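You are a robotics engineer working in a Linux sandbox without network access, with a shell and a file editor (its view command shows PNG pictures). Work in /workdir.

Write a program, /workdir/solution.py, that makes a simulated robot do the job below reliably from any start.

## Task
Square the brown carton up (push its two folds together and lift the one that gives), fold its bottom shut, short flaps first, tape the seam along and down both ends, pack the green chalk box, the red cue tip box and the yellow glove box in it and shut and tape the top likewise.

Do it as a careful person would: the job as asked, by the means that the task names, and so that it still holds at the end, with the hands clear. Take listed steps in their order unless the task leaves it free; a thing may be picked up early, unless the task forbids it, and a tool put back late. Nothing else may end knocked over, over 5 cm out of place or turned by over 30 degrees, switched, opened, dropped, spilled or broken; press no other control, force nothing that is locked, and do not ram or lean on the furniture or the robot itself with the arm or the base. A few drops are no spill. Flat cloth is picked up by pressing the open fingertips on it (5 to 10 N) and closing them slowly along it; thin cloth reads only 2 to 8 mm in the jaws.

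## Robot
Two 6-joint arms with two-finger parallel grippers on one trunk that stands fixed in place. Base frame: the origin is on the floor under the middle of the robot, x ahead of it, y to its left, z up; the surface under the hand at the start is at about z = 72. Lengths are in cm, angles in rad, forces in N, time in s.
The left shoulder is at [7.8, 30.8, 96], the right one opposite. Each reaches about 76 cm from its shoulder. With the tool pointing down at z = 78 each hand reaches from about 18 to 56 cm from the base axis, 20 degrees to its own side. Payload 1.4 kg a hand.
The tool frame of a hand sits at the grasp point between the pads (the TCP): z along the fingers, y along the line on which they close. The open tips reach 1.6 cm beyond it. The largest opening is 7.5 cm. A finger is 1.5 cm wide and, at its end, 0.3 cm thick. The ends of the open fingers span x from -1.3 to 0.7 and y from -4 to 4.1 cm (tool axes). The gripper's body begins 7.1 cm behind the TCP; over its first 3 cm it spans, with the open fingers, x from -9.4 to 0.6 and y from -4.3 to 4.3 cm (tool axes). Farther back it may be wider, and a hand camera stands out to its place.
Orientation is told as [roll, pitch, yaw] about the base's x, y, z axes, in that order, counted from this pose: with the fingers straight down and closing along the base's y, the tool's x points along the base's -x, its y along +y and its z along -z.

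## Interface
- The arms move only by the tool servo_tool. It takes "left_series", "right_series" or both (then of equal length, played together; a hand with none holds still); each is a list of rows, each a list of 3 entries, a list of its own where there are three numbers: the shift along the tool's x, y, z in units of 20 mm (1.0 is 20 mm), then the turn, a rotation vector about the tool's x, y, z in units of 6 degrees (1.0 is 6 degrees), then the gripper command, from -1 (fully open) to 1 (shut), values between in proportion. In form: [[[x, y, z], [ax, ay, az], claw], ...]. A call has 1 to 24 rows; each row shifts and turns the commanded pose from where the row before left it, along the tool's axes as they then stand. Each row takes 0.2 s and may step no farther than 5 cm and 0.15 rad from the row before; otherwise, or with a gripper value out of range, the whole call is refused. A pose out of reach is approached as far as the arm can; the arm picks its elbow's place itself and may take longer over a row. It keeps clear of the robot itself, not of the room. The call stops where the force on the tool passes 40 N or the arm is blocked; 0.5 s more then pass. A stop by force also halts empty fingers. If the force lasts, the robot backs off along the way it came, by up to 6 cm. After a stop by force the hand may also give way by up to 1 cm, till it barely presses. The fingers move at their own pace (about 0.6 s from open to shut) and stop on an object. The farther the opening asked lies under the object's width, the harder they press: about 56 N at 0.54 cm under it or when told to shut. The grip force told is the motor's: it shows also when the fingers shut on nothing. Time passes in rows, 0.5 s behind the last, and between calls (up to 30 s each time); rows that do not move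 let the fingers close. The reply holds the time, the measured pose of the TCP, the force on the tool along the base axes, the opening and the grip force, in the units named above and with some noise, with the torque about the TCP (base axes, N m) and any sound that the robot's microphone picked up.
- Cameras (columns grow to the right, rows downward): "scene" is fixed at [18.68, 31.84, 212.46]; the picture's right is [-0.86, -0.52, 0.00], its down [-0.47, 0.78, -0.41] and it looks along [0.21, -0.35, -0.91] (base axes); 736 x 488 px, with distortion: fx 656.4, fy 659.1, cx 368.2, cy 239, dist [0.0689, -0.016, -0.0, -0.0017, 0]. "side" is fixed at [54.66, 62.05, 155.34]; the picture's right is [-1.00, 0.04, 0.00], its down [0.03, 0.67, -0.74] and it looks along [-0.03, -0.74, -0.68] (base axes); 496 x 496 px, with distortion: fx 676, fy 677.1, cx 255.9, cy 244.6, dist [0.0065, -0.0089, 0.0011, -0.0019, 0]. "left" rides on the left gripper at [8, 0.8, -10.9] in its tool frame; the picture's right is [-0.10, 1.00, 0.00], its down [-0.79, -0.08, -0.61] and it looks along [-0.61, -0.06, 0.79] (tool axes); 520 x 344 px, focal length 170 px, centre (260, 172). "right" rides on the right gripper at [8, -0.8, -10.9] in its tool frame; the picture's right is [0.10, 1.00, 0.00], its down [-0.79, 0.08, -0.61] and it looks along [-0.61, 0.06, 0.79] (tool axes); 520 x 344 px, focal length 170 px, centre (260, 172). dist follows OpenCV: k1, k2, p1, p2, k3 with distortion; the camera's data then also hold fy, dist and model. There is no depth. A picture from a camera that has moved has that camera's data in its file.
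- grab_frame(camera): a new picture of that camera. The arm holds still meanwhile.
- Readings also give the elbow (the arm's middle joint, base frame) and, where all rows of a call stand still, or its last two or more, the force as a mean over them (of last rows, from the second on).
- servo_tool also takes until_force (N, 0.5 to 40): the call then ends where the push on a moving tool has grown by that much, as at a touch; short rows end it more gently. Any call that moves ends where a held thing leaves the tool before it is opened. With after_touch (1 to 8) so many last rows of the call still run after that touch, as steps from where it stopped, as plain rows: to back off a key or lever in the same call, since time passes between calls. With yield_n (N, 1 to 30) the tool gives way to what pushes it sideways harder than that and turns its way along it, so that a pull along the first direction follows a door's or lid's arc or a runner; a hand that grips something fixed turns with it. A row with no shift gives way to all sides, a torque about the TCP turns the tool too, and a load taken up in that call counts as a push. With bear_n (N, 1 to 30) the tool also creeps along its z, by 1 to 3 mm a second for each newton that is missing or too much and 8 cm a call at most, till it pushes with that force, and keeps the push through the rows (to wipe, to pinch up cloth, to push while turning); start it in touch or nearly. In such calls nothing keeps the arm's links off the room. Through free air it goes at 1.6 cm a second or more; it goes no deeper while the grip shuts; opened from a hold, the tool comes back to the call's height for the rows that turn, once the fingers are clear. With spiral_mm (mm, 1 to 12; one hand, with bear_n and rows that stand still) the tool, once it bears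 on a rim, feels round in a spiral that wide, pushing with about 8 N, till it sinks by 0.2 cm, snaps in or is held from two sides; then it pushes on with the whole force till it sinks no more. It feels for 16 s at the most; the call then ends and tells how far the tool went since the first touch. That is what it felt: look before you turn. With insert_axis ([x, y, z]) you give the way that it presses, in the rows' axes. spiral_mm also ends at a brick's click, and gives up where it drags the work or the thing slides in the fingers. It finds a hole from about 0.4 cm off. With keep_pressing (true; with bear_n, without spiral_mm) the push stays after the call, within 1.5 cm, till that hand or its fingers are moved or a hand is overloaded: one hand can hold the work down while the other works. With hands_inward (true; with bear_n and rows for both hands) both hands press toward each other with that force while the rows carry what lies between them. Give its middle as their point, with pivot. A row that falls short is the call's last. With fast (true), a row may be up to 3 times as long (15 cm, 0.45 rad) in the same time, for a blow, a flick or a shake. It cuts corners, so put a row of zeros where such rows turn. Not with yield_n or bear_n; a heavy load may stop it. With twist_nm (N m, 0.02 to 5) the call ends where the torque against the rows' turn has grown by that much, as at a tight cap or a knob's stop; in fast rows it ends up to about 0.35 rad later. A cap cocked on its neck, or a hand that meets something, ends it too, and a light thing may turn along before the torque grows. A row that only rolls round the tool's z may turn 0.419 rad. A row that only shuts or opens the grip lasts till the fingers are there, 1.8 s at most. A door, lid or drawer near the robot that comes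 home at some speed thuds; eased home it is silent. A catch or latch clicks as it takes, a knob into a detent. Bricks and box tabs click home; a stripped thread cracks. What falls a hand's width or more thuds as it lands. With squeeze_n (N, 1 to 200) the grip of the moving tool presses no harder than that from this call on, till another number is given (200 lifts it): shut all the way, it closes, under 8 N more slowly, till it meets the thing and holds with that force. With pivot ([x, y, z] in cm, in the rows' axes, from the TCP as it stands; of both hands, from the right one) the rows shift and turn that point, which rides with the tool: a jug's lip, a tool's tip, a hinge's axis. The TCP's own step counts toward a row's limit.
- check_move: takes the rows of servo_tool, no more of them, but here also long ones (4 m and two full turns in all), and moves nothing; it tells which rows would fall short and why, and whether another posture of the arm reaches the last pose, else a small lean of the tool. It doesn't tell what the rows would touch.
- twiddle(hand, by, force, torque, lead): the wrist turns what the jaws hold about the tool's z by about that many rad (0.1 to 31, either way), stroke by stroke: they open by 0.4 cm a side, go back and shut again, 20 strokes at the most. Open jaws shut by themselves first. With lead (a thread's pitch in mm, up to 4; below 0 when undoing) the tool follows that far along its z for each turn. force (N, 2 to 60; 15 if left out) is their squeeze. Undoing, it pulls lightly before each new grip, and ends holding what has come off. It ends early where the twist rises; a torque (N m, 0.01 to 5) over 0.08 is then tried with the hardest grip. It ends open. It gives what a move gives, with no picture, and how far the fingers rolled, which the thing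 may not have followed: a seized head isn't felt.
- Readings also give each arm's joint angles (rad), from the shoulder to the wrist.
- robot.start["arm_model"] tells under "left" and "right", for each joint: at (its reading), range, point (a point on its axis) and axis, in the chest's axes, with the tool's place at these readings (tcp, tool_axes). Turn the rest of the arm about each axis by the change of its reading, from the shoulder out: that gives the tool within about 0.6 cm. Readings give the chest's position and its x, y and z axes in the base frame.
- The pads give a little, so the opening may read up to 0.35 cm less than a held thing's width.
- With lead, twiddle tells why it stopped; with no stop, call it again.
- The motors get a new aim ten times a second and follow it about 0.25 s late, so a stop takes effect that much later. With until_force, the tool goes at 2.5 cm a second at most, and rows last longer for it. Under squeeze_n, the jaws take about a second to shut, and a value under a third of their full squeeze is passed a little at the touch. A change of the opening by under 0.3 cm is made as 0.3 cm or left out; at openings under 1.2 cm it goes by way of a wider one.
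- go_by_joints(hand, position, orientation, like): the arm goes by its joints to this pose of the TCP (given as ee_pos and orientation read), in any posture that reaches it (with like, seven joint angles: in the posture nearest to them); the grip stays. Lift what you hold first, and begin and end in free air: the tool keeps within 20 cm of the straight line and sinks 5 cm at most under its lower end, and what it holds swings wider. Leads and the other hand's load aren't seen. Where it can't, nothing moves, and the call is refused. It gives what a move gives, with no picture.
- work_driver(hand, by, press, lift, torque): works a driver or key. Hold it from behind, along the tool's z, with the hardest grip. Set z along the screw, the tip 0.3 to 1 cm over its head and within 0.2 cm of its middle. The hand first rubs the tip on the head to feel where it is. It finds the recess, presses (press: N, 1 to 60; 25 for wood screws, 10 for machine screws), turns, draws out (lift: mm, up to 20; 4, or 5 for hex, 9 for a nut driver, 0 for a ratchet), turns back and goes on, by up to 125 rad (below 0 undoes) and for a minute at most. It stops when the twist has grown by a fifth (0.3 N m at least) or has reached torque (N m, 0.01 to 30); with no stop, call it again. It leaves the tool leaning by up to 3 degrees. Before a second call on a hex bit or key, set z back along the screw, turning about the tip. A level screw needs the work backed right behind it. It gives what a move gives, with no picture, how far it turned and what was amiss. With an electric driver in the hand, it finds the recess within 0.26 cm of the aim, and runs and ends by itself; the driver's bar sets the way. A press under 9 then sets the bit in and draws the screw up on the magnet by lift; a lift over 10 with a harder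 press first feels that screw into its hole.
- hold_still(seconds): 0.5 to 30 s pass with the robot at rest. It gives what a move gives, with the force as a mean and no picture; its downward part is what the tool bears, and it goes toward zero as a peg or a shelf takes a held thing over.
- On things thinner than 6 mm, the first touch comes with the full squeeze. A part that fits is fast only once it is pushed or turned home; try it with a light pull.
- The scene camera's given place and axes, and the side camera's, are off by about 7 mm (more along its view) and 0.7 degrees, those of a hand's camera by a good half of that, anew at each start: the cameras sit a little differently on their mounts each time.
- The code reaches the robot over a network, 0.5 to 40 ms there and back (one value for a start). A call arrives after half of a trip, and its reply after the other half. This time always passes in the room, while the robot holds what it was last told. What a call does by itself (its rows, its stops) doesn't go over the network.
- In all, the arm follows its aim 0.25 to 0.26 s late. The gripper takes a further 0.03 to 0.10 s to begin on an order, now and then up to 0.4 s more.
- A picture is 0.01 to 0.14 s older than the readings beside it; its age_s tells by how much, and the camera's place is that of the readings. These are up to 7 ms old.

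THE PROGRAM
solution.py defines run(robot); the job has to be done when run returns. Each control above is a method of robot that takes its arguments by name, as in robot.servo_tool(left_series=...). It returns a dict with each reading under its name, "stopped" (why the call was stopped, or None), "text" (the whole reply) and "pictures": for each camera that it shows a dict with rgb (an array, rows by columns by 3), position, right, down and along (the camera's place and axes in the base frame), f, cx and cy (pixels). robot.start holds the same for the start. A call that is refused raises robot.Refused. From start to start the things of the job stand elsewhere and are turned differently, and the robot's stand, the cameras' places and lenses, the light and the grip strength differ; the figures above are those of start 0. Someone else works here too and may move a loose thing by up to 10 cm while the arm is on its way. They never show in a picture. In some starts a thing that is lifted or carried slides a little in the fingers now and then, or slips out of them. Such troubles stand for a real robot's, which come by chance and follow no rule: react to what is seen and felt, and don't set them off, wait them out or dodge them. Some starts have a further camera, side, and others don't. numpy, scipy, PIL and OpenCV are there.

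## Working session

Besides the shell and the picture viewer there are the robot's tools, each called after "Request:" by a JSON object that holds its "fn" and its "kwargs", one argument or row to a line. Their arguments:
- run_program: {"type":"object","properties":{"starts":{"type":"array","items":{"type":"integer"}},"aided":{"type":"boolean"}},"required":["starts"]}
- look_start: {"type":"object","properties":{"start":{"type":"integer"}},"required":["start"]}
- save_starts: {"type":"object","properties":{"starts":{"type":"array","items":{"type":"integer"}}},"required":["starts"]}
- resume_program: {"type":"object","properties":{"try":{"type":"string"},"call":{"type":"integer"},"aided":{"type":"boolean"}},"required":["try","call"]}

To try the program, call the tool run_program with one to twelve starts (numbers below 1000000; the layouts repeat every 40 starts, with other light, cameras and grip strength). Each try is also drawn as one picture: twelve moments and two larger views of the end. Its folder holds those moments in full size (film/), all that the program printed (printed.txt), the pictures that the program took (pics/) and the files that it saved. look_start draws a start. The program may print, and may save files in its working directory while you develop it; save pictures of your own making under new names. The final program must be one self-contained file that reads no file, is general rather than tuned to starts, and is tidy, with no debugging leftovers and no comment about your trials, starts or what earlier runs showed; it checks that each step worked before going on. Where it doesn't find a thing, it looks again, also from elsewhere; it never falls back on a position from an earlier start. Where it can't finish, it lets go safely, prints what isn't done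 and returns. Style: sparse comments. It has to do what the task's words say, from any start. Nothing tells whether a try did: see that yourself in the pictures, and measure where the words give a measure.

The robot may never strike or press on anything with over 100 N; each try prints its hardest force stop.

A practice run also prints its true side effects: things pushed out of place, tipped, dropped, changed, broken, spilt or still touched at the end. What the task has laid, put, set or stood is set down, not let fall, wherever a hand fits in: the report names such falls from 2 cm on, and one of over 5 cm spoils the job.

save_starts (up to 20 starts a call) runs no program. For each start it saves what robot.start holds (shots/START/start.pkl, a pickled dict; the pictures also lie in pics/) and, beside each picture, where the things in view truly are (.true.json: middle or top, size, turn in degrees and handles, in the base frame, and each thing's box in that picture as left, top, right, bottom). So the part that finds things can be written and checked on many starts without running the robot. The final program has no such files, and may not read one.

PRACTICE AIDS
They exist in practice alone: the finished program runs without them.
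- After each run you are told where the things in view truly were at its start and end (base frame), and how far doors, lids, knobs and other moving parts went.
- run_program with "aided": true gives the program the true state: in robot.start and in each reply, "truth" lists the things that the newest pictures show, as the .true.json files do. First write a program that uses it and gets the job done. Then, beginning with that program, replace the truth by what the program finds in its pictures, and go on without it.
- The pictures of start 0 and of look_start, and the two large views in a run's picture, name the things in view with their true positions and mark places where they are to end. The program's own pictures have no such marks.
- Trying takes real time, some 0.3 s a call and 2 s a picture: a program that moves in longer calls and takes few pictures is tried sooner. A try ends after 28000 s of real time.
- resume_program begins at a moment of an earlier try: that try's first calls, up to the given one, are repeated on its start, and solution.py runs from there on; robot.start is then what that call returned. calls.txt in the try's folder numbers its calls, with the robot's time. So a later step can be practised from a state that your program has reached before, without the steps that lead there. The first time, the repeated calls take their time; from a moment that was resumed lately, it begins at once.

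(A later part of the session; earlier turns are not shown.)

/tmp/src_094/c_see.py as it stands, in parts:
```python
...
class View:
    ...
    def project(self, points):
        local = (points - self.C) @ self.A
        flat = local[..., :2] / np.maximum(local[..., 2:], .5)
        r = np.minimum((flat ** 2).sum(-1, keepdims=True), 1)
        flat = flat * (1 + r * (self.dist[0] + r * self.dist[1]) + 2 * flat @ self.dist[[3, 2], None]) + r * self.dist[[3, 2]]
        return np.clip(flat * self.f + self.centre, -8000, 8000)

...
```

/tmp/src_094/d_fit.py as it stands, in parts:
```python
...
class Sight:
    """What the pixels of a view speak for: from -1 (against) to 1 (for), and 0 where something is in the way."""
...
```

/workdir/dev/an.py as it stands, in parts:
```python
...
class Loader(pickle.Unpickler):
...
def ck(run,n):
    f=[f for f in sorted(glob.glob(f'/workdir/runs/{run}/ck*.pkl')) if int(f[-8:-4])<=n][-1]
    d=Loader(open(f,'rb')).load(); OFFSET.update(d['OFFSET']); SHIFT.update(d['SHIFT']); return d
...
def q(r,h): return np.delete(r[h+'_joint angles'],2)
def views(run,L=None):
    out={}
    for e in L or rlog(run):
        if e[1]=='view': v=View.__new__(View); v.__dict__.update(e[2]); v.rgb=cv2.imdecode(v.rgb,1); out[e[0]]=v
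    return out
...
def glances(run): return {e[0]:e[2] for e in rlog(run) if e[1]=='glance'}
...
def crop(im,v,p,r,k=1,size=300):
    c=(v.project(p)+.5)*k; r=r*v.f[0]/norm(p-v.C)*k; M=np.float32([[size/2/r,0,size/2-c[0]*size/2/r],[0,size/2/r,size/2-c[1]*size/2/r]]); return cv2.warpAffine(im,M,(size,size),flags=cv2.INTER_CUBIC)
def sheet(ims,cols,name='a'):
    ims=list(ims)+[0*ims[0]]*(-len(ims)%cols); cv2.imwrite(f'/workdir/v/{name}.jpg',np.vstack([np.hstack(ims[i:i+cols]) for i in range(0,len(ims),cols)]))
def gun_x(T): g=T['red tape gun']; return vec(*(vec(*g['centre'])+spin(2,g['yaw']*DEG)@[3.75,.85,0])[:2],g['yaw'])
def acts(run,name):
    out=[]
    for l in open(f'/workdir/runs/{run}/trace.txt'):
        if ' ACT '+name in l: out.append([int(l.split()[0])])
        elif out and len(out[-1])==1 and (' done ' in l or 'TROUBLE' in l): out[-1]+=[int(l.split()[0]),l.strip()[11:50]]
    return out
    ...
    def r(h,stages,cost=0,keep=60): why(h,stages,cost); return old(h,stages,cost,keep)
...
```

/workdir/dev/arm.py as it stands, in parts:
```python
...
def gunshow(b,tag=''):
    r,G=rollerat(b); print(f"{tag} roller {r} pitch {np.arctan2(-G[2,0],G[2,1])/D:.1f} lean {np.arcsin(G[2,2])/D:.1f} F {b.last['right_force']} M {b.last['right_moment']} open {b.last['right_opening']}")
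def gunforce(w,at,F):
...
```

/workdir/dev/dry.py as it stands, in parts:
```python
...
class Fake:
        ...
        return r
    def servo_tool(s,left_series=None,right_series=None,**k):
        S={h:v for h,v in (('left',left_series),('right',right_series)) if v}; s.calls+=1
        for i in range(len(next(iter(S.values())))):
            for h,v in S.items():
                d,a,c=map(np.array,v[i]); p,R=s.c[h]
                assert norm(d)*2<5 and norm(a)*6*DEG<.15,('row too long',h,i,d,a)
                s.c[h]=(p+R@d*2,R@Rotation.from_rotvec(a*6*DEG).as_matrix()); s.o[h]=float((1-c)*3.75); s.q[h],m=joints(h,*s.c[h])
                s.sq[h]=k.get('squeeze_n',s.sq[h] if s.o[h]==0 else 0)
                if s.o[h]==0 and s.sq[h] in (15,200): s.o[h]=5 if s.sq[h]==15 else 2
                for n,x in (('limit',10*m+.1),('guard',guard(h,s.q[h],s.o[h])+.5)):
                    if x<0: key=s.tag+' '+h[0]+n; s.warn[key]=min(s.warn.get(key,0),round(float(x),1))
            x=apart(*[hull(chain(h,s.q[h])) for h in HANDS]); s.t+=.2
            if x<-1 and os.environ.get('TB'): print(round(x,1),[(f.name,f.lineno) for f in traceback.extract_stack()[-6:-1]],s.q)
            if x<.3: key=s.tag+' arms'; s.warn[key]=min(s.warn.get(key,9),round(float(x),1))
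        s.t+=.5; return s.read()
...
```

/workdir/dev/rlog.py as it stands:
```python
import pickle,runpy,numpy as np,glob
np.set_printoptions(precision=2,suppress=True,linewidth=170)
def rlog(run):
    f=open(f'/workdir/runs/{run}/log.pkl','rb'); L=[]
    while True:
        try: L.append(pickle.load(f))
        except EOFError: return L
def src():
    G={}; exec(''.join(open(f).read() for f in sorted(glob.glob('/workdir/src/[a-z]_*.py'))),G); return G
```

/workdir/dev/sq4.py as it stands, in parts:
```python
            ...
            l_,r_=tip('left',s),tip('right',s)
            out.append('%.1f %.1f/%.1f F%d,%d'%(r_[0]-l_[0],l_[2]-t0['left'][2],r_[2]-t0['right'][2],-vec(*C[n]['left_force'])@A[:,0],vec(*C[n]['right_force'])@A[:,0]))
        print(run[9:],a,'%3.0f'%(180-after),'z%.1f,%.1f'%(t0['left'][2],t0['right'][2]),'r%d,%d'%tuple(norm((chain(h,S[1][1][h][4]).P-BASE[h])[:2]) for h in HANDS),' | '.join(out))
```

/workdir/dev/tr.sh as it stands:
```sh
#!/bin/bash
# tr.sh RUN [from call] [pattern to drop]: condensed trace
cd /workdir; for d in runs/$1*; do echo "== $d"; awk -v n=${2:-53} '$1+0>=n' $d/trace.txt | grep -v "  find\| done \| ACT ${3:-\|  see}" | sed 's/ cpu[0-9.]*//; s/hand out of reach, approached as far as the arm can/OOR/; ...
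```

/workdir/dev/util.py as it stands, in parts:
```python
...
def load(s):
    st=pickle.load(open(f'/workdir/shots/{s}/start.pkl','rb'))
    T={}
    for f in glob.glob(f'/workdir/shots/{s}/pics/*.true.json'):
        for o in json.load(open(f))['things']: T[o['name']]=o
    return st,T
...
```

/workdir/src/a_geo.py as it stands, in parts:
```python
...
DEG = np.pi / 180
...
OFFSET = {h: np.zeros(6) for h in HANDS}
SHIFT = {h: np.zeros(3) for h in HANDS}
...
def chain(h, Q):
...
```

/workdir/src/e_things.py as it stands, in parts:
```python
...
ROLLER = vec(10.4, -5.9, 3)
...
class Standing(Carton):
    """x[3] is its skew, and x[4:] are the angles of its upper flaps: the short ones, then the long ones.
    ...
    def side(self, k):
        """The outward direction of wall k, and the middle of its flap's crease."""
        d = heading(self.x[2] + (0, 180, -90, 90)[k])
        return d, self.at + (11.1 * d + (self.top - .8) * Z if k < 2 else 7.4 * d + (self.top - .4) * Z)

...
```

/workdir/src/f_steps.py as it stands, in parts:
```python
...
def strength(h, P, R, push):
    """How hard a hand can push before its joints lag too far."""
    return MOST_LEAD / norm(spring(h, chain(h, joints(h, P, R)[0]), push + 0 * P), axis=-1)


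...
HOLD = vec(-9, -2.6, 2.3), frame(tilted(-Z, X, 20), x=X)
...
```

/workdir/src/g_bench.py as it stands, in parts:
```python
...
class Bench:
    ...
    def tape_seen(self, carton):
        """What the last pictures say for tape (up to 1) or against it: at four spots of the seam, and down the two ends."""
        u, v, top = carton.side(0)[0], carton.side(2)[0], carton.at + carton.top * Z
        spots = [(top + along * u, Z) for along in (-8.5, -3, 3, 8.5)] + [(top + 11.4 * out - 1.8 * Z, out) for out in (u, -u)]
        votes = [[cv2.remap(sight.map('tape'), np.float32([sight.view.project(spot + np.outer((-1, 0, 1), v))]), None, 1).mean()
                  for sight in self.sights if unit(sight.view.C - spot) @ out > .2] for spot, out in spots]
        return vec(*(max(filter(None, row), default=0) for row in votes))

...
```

```bash
cd /workdir; cat > /tmp/a.py <<'E'
from an import *
import util
o=[]
for n in range(40):
    st,T=util.load(n); o.append((round(gun_x(T)[0],1),n,np.round(gun_x(T)[1:])))
print(sorted(o)[:9])
E
dev/py /tmp/a.py; dev/tr.sh 105_start98 0 '\|XX' | awk '/STEP 4/{f=1} f' | grep -v rip | tail -22 | cut -c1-150; dev/tr.sh 105_start99 495 '\|XX' | grep -E "yellow|picking|TROUB" | head -16 | cut -c1-140; dev/tr.sh 105_start101 440 '\|XX' | awk '$1>478 && $1<530' | cut -c1-160 | head -30
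```

```text
[(np.float64(8.3), 14, array([-39., -60.])), (np.float64(11.8), 30, array([-40., -43.])), (np.float64(12.4), 35, array([-37., -45.])), (np.float64(14.7), 13, array([-33., -23.])), (np.float64(14.9), 20, array([-36., -51.])), (np.float64(15.9), 11, array([-41., -45.])), (np.float64(16.0), 31, array([-41., -60.])), (np.float64(16.6), 19, array([-43., -53.])), (np.float64(17.6), 28, array([-45., -22.]))]
 252 510 STEP 4 taping its bottom
 258 523 see tape gun off0.3 [32.8 -43.3 -64.6] err [-0.0 0.0 -0.6] z2.9 tilt0 f0.69/2.5
 258 523 plan nudging right room3.0
 262 527 see tape gun off0.4 [32.7 -43.3 -63.7] err [-0.1 0.0 0.3] z2.9 tilt0 f0.76/1.6
 271 539 see tape gun off1.3 [38.1 -37.7 -66.8] err [0.1 0.1 0.2] z2.9 tilt0 f0.59/2.3
 271 539 plan taking right room3.0
 276 546 see tape gun off0.2 [38.0 -37.8 -67.2] err [0.0 0.0 -0.2] z2.9 tilt0 f0.82/1.5
 280 555 plan taping left right room2.2
 286 564 see carton off0.3 [43.8 -4.0 147.3 -0.1 92.0 92.0 51.7 55.3] err [0.2 0.0 0.3 2.4 -2.8 -0.1 -0.5 2.8] z12.6 tilt90 f0.84/1.2
 298 602 ! [('heard', 'snap')]
 300 608 ! [('heard', 'snap')]
 315 636 see carton off0.8 [43.6 -3.3 147.0 -1.6 92.0 92.0 90.0 90.0] err [0.1 0.2 -0.0 0.3 -2.7 -0.1 -0.4 0.2] z12.6 tilt90 f0.93/3.0
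 321 648 see tape gun off1.0 [38.6 -38.3 -66.4] err [-0.1 0.3 -0.4] z2.9 tilt0 f0.60/2.5
 321 648 plan taking right room3.0
 326 656 see tape gun off0.2 [38.7 -38.5 -66.6] err [-0.0 0.1 -0.6] z2.9 tilt0 f0.82/1.4
 330 664 plan taping left right room2.2
 336 674 see carton off0.3 [43.8 -3.5 147.4 0.2 92.0 92.1 61.6 60.8] err [0.3 -0.0 0.4 2.2 -2.7 -0.0 -28.8 -29.0] z12.6 tilt90 f0.93/1.2
 364 745 see carton off0.2 [43.8 -3.5 146.7 -1.4 92.0 92.1 90.0 90.0] err [0.1 0.1 -0.3 0.5 -2.7 -0.0 -0.4 0.2] z12.6 tilt90 f0.93/3.0
 364 745 STOPPED no tape is to be seen on the seam
 509 985 see yellow box off0.2 [61.5 -0.2 36.4] err [-0.1 -0.1 -0.6] z1.7 tilt0 f0.80/2.5
 519 1002 see yellow box off2.2 [51.4 -12.1 39.1] err [-0.2 -0.3 1.1] z1.7 tilt0 f0.76/2.4
 519 1002 plan picking right room0.5
 524 1007 see yellow box off0.1 [51.3 -12.2 39.1] err [-0.3 -0.4 1.1] z1.7 tilt0 f0.74/1.6
 530 1022 TROUBLE the yellow box has not gone in
 545 1043 see yellow box off1.5 [52.3 -11.2 39.6] err [-0.3 -0.3 0.6] z1.7 tilt0 f0.78/3.0
 545 1043 plan picking right room0.5
 550 1047 see yellow box off0.1 [52.3 -11.2 40.3] err [-0.3 -0.3 1.3] z1.7 tilt0 f0.74/1.7
 556 1063 TROUBLE the yellow box has not gone in
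 573 1085 see yellow box off0.4 [52.4 -10.8 40.4] err [-0.2 -0.3 1.4] z1.7 tilt0 f0.77/3.1
 573 1085 plan picking right room0.5
 577 1088 see yellow box off2.2 [50.7 -12.0 39.4] err [-1.9 -1.5 0.4] z1.7 tilt0 f0.55/1.7
 577 1088 plan picking right room0.5
 581 1090 see yellow box off2.3 [52.5 -10.6 39.7] err [-0.1 -0.1 0.7] z1.7 tilt0 f0.46/2.1
 581 1090 plan picking right room0.3
 585 1093 see yellow box off1.3 [51.4 -11.3 39.2] err [-1.2 -0.8 0.2] z1.7 tilt0 f0.61/1.7
 482 960 see yellow box off15.2 [71.1 -1.7 80.0] err [-0.0 0.5 -1.0] z1.7 tilt0 f0.73/2.4 f0.71/2.4
 482 960 plan sliding right room2.4
 486 966 see yellow box off0.5 [71.1 -1.3 81.9] err [0.0 0.9 0.9] z1.7 tilt0 f0.84/1.7
 489 973 ! [('stopped', 'stopped in row 21 (right hand): the force on the tool passed its limit at 54 N (the readings are from after the stop)')]
 489 973 TROUBLE stopped in row 21 (right hand): the force on the tool passed its limit at 54 N (the readings are from after the stop)
 493 980 ! [('stopped', 'stopped in row 4 (right hand): the arm was blocked (hand on something outside)')]
 494 981 ! [('stopped', 'stopped in row 4 (right hand): the force on the tool passed its limit at 51 N (the readings are from after the stop)')]
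 499 992 ! [('stopped', 'stopped in row 7 (right hand): the force on the tool passed its limit at 60 N (the readings are from after the stop)')]
 502 996 ! [('stopped', 'stopped in row 4 (right hand): the force on the tool passed its limit at 46 N (the readings are from after the stop)')]
 505 996 see yellow box off1.1 [71.0 -2.3 83.5] err [0.1 0.6 0.5] z1.7 tilt0 f0.87/2.8
 505 996 plan sliding right room-0.7
 511 1007 see yellow box off0.2 [71.0 -2.2 84.0] err [0.1 0.7 1.0] z1.7 tilt0 f0.72/2.2
 523 1030 see yellow box off0.8 [54.2 -8.5 85.1] err [0.2 0.4 -0.9] z1.7 tilt0 f0.49/2.7
 523 1030 plan picking right room0.5
 528 1038 see yellow box off0.3 [54.4 -8.3 85.6] err [0.4 0.6 -0.4] z1.7 tilt0 f0.68/1.7
```

```bash
cd /workdir; cat > /tmp/a.py <<'E'
from an import *
ims=[]
for run,n in (('105_start98',315),('105_start98',364)):
    V=views(run); g=glances(run)[n]; d=ck(run,n); b=d['job'].bench; OFFSET.update(g['OFFSET']); SHIFT.update(g['SHIFT'])
    b.sights=[Sight(V[k],b.white[V[k].camera]) for k in (n-2,n-1,n)]; c=Standing(g['d']['x']); print(b.tape_seen(c),b.white)
    for s in b.sights:
        p=c.at+c.top*Z; ims.append(crop(s.view.rgb[...,::-1].copy(),s.view,p,20,1)); 
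        for al in (-3,3):
            x,y=np.int32(s.view.project(p+al*c.side(0)[0])); x2,y2=np.int32(s.view.project(p+al*c.side(0)[0]+5*c.side(2)[0]))
            print(s.view.camera,s.view.rgb[y,x],'hue %.0f str %.2f lev %.2f'%(s.hue[y,x],s.strength[y,x],s.level[y,x]),'| card hue %.0f str %.2f lev %.2f'%(s.hue[y2,x2],s.strength[y2,x2],s.level[y2,x2])) if n==315 else 0
sheet(ims,6)
E
dev/py /tmp/a.py; grep -E "rip|snap" runs/105_start98/trace.txt | cut -c1-70 | tr '\n' ' ' | sed -E "s/ +! \[\('heard', //g; s/ +/ /g"
```

```text
[ 1.    1.   -0.27 -0.05  0.53  0.  ] {'left': array([132., 122., 113.]), 'right': array([148., 137., 129.]), 'scene': array([138., 137., 129.])}
left [180 107  24] hue 36 str 0.93 lev 0.86 | card hue 40 str 0.35 lev 1.07
left [166 118  79] hue 45 str 0.39 lev 1.02 | card hue 41 str 0.36 lev 1.06
right [186 112  33] hue 38 str 0.84 lev 0.88 | card hue 39 str 0.37 lev 1.04
right [175 130  87] hue 40 str 0.36 lev 1.05 | card hue 40 str 0.38 lev 1.02
scene [174 103   3] hue 35 str 1.17 lev 0.70 | card hue 42 str 0.38 lev 0.97
scene [76 46  9] hue 40 str 0.56 lev 0.54 | card hue 40 str 0.38 lev 0.98
[ 1.    1.   -0.31 -0.05  0.46  0.  ] {'left': array([132., 122., 113.]), 'right': array([148., 137., 129.]), 'scene': array([138., 137., 129.])}
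 288 574'rip')] 291 576'rip')] 293 579'rip, rip')] 294 582'rip, rip')] 297 596'rip, rip, rip')] 298 602'snap')] 299 605'rip')] 300 608'snap')] 
```

View /workdir/v/a.jpg

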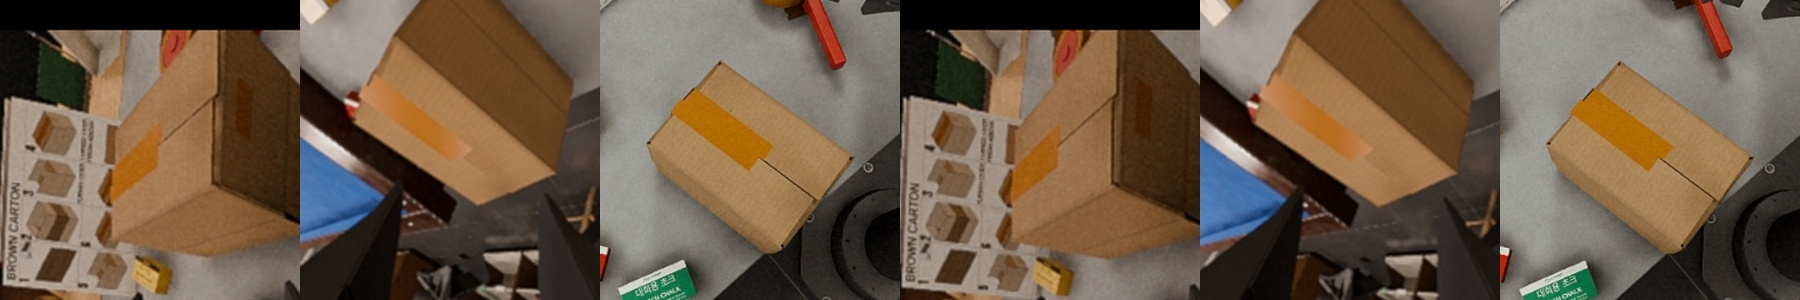

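```bash
cd /workdir; cat > dev/tp.py <<'E'
"""tp.py RUN [k]: roller path in each taping"""
from an import *
for run in sys.argv[1:]:
  L=rlog(run); G_=glances(run); C={e[0]:e[3] for e in L if e[1]=='servo_tool'}
  for a,b,how in acts(run,'taping'):
    g=G_[max(n for n in G_ if n<=a)]; OFFSET.update(g['OFFSET']); SHIFT.update(g['SHIFT']); c=Standing(g['d']['x'],g['d'].get('upright',False)); u,v=c.side(0)[0],c.side(2)[0]; top=c.at+c.top*Z; s=''
    for e in L:
        if e[1]=='state' and a<e[0]<=b and 'right' in e[2]:
            ch=chain('right',e[2]['right'][4]); r=ch.P+ch.R@((ROLLER-HOLD[0])@HOLD[1])-top; nose_=ch.R@HOLD[1].T[:,0]; h=C[e[0]].get('heard') or ''
            s+=' %.1f,%.1f,%.1f/%d F%d%s|'%(r@u,r@v,r[2],np.arctan2(-nose_[2],-nose_@u)/DEG,C[e[0]]['right_force'][2],h.replace('rip','r').replace(', ','').replace('snap','SNAP'))
    print(run[9:],a,'o%.1f'%C[a+1]['right_opening'],s)
E
dev/py dev/tp.py 105_start98 105_start99 105_start100
```

```text
98 286 o2.2  -12.2,0.1,-1.0/84 F-9r| -12.2,0.0,-0.3/84 F-8| -11.9,0.2,0.5/85 F-6| -11.7,0.3,0.9/85 F-6r| -10.2,0.5,1.7/87 F-4| -7.9,0.0,1.6/85 F5rr| -4.0,0.0,1.5/79 F5rr| 12.7,0.2,-2.9/46 F1r| 13.1,0.6,-2.5/64 F-7SNAP| 15.8,0.0,-2.9/64 F-6| 16.8,0.8,7.6/64 F-8|
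98 336 o2.2  -12.4,-0.5,-1.4/84 F-9| -12.0,-0.2,-0.2/85 F-6| -6.2,-0.1,0.6/92 F-7| -5.0,-0.1,0.4/83 F3| -4.2,-0.2,0.5/79 F4| 11.6,-0.7,-3.9/44 F0| 12.0,-0.2,-3.9/62 F-8| 15.6,-0.3,-4.1/63 F-7| 16.6,0.4,7.0/64 F-9|
99 262 o2.2  -12.1,0.0,-0.6/84 F-8r| -12.0,-0.0,0.1/84 F-8| -11.6,0.2,1.0/85 F-5| -5.9,-0.1,1.2/93 F-6r| -4.9,-0.0,1.1/82 F5r| -4.5,-0.0,1.1/78 F4| 12.2,0.2,-3.2/45 F0r| 12.6,0.4,-3.0/63 F-8SNAP| 15.8,0.0,-3.6/64 F-8| 17.2,1.1,7.6/64 F-8|
99 801 o2.2  -12.2,-0.2,-1.2/84 F-8| -11.6,-0.0,0.2/85 F-6| -6.7,0.1,0.9/91 F-6| -5.4,-0.2,0.7/83 F2| -4.4,-0.1,0.7/78 F2| 12.1,-0.3,-4.0/45 F0| 12.7,-0.3,-3.7/63 F-3| 15.7,-0.2,-3.6/63 F-5| 17.0,0.5,7.5/64 F-7|
99 851 o2.2  -12.3,-0.1,-0.8/84 F-8r| -12.0,0.1,0.4/84 F-6| -7.1,0.5,1.3/90 F-5r| -5.8,0.0,1.2/83 F3r| -4.6,-0.1,1.2/78 F2r| 12.3,0.1,-3.5/45 F0| 12.8,0.2,-3.2/64 F-4rSNAP| 15.7,0.2,-3.1/64 F-4| 17.1,1.1,7.8/65 F-6|
100 310 o2.2  -11.9,0.2,-0.9/84 F-9r| -11.9,0.1,-0.1/84 F-10| -11.8,0.1,0.2/84 F-8| -11.2,0.5,1.6/85 F-5r| -6.3,0.4,1.9/92 F-6| -5.0,0.0,1.7/83 F5SNAPr| -4.2,-0.0,1.6/78 F5| 13.0,0.5,-2.9/46 F0r| 13.3,0.6,-2.4/64 F-7SNAP| 16.0,0.3,-3.0/64 F-7| 17.2,1.0,7.5/65 F-9|
100 358 o2.2  -12.1,0.3,-0.8/83 F-9r| -12.1,0.2,0.0/83 F-9| -12.1,0.2,0.3/83 F-8| -10.1,0.6,1.7/86 F-5r| -7.6,-0.1,1.6/85 F4r| -3.7,0.1,1.6/79 F4r| 12.6,0.0,-2.9/45 F0r| 12.9,0.4,-2.4/63 F-7SNAP| 16.1,0.1,-3.0/63 F-7| 17.5,1.3,7.9/65 F-7|
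100 653 o2.2  -11.8,0.4,-0.7/84 F-8r| -11.8,0.4,0.4/83 F-7| -11.1,0.7,1.4/84 F-6| -7.7,0.7,1.8/89 F-4r| -5.7,0.2,1.7/83 F2r| -4.2,0.1,1.7/78 F3r| 13.1,0.2,-3.1/46 F0r| 13.4,0.2,-2.8/63 F-3rSNAP| 16.4,0.4,-2.7/64 F-4| 17.6,1.2,7.7/64 F-8|
```

```bash
cd /workdir; cat > dev/tp.py <<'E'
"""tp.py RUN...: roller path in each taping, call by call"""
from an import *
for run in sys.argv[1:]:
  L=rlog(run); G_=glances(run)
  for a,b,how in acts(run,'taping'):
    g=G_[max(n for n in G_ if n<=a)]; OFFSET.update(g['OFFSET']); SHIFT.update(g['SHIFT']); c=Standing(g['d']['x'],g['d'].get('upright',False)); u,v=c.side(0)[0],c.side(2)[0]; top=c.at+c.top*Z; s=''
    for e in L:
        if e[1]=='servo_tool' and a<e[0]<=b and 'right_series' in e[2]:
            ch=chain('right',q(e[3],'right')+OFFSET['right']); r=ch.P+ch.R@((ROLLER-HOLD[0])@HOLD[1])-top; G0=ch.R@HOLD[1].T; h=e[3].get('heard') or ''
            s+=' %.1f,%.1f,%.1f/%d F%d,%d%s|'%(r@u,r@v,r[2],np.arctan2(-G0[2,0],-G0[:,0]@u)/DEG,e[3]['right_force']@u,e[3]['right_force'][2],h.replace('rip','r').replace(', ','').replace('snap','SNAP'))
    print(run[9:],a,s[:int(os.environ.get('W',999))])
E
dev/py dev/tp.py 105_start98 105_start88 105_start93; for r in runs/10[2345]_start*; do n=${r#runs/}; echo -n "$n "; awk '/ACT taping/{printf " ["} /heard.*(rip|snap)/{s=$0; sub(/.*heard., ./,"",s); gsub(/rip/,"r",s); gsub(/snap/,"S",s); gsub(/[^rS]/,"",s); printf "%s.",s} /done taping/{printf "]"}' $r/trace.txt; echo; done
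```

```text
98 286  -12.2,0.1,-1.0/84 F-5,-9r| -12.2,0.0,-0.3/84 F-3,-8| -11.9,0.2,0.5/85 F-3,-6| -11.7,0.3,0.9/85 F-2,-6r| -10.2,0.5,1.7/87 F-1,-4| -7.9,0.0,1.6/85 F-5,5rr| -4.0,0.0,1.5/79 F-5,5rr| 4.2,0.9,1.6/61 F-2,5rrr| 13.7,-0.6,-0.6/48 F-4,-7SNAP| 12.7,0.2,-2.9/46 F5,1r| 13.1,0.6,-2.5/64 F6,-7SNAP| 15.8,0.0,-2.9/64 F-3,-6| 16.8,0.8,7.6/64 F-3,-8|
98 336  -12.4,-0.5,-1.4/84 F-3,-9| -12.0,-0.2,-0.2/85 F-3,-6| -6.2,-0.1,0.6/92 F2,-7| -5.0,-0.1,0.4/83 F-4,3| -4.2,-0.2,0.5/79 F-4,4| 0.8,-1.5,0.6/57 F-4,4| 13.6,-0.7,-1.7/48 F-3,-7| 11.6,-0.7,-3.9/44 F4,0| 12.0,-0.2,-3.9/62 F5,-8| 15.6,-0.3,-4.1/63 F-2,-7| 16.6,0.4,7.0/64 F-3,-9|
88 334  -12.4,0.1,-0.7/84 F-3,-9r| -12.0,0.1,0.3/85 F-3,-5r| -11.7,0.1,0.7/85 F-1,-6| -10.2,0.4,1.2/88 F0,-4| -8.1,-0.2,1.1/85 F-4,4r| -4.8,-0.2,1.1/78 F-6,5r| 3.2,0.5,1.3/60 F-3,6rrr| 13.0,-0.2,-0.1/47 F-2,-7rrr| 12.5,0.1,-3.4/46 F5,0r| 12.8,0.5,-3.0/64 F7,-6SNAP| 15.3,-0.1,-3.3/63 F-2,-8| 16.4,0.7,7.7/64 F-2,-9|
88 667  -12.4,0.3,-0.6/84 F-6,-9r| -11.7,0.7,0.8/84 F-3,-6| -7.3,0.5,1.3/90 F0,-5r| -6.1,0.0,1.3/83 F-4,2r| -4.8,-0.0,1.3/78 F-3,3r| 3.5,0.6,1.3/60 F-1,6rr| 13.3,-0.5,-0.7/47 F-5,-5rrr| 12.4,-0.0,-3.4/45 F5,0r| 12.8,-0.0,-3.3/63 F8,-2rSNAP| 15.5,0.1,-3.4/64 F-3,-4| 16.9,1.0,7.6/64 F-1,-7|
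93 416  -12.4,0.2,-1.1/84 F-5,-9r| -12.4,0.1,-0.4/84 F-5,-9| -12.1,0.1,0.6/84 F-4,-6| -7.9,0.5,1.5/90 F0,-6| -6.2,0.2,1.3/84 F-3,4SNAPr| -4.8,0.2,1.4/78 F-5,5| 4.0,0.7,1.5/61 F0,5rrrr| 13.3,-0.5,-0.7/47 F-5,-7rr| 12.4,0.1,-3.3/45 F5,0| 12.8,0.1,-3.0/64 F7,-6rSNAP| 15.5,-0.1,-3.1/64 F-4,-6| 16.8,0.8,7.6/65 F-3,-9|
93 464  -12.6,0.0,-1.1/84 F-6,-9r| -12.6,0.0,-0.1/83 F-6,-9| -12.5,0.2,0.6/84 F-3,-8| -7.0,0.3,1.5/91 F0,-6r| -5.6,0.0,1.4/83 F-3,5r| -4.3,-0.1,1.4/78 F-3,6r| 4.3,0.4,1.5/61 F-1,5rrr| 13.7,-0.5,-0.4/48 F-4,-7rr| 12.2,-0.3,-3.0/45 F3,0| 12.4,-0.1,-2.9/63 F6,-5rSNAP| 15.6,-0.3,-3.1/64 F-3,-8| 17.0,0.7,7.7/65 F-4,-9|
93 795  -12.5,0.3,-0.7/84 F-5,-9r| -12.3,0.3,0.3/84 F-3,-7| -11.6,0.6,1.2/85 F-2,-5r| -7.2,0.2,1.4/91 F0,-5| -6.0,-0.1,1.2/83 F-4,3r| -4.7,0.1,1.2/78 F-4,3r| 3.5,0.9,1.3/60 F-1,6rrr| 13.2,-0.6,-0.6/47 F-6,-4rrr| 12.3,-0.0,-3.5/45 F5,0r| 12.7,0.0,-3.0/63 F8,-3SNAP| 15.4,-0.1,-3.3/63 F-4,-4| 16.8,0.8,7.8/64 F-1,-8|
102_start47 
103_start80 
103_start81  [r.r.r.r.rrr.rrr.r.S.] [r.r.r.rrrr.rr.r.rS.]
103_start82  [r.r.r.r.rrr.rr.r.S.]
103_start83  [r.r.r.r.r.rrrr.rr.r.rS.] [r.r.r.r.rrr.rr.r.S.]
103_start89  [r.r.r.r.rrr.rr.rS.] [r.r.r.r.rrrr.rr.r.rS.]
103_start90  [r.r.r.r.rrr.rrr.r.S.] [r.r.r.r.rrr.rr.r.S.]
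103_start91  [r.r.r.r.rrr.rr.r.S.]
103_start92  [r.rr.r.rrrr.rrr.r.S.] [r.r.r.r.rrr.rr.r.S.]
104_start89 
105_start100  [r.r.Sr.rrr.rrr.r.S.] [r.r.r.r.rrrr.rrr.r.S.] [r.r.r.r.rrr.rr.r.rS.]
105_start101  [r.r.r.rrr.S.r.S.] [r.r.r.r.rrrrr.rr.r.S.] [r.r.r.S.r.S.] [r.r.r.r.rrr.rr.r.S.]
105_start84  [rr.r.r.r.rrrr.rr.r.S.]
105_start88  [r.r.r.r.rrr.rrr.r.S.] [r.r.r.r.rr.rrr.r.rS.]
105_start93  [r.Sr.rrrr.rr.rS.] [r.r.r.r.rrr.rr.rS.] [r.r.r.r.rrr.rrr.r.S.]
105_start94 
105_start95  [r.r.Sr.rrrr.rrr.r.S.] [r.r.r.r.rrrr.rr.r.S.] [r.r.r.r.rrrr.rr.r.S.]
105_start96 
105_start98  [r.r.rr.rr.rrr.S.r.S.] []
105_start99  [r.r.r.rrr.rr.r.S.] [] [r.r.r.r.rrrr.rr.rS.]
```

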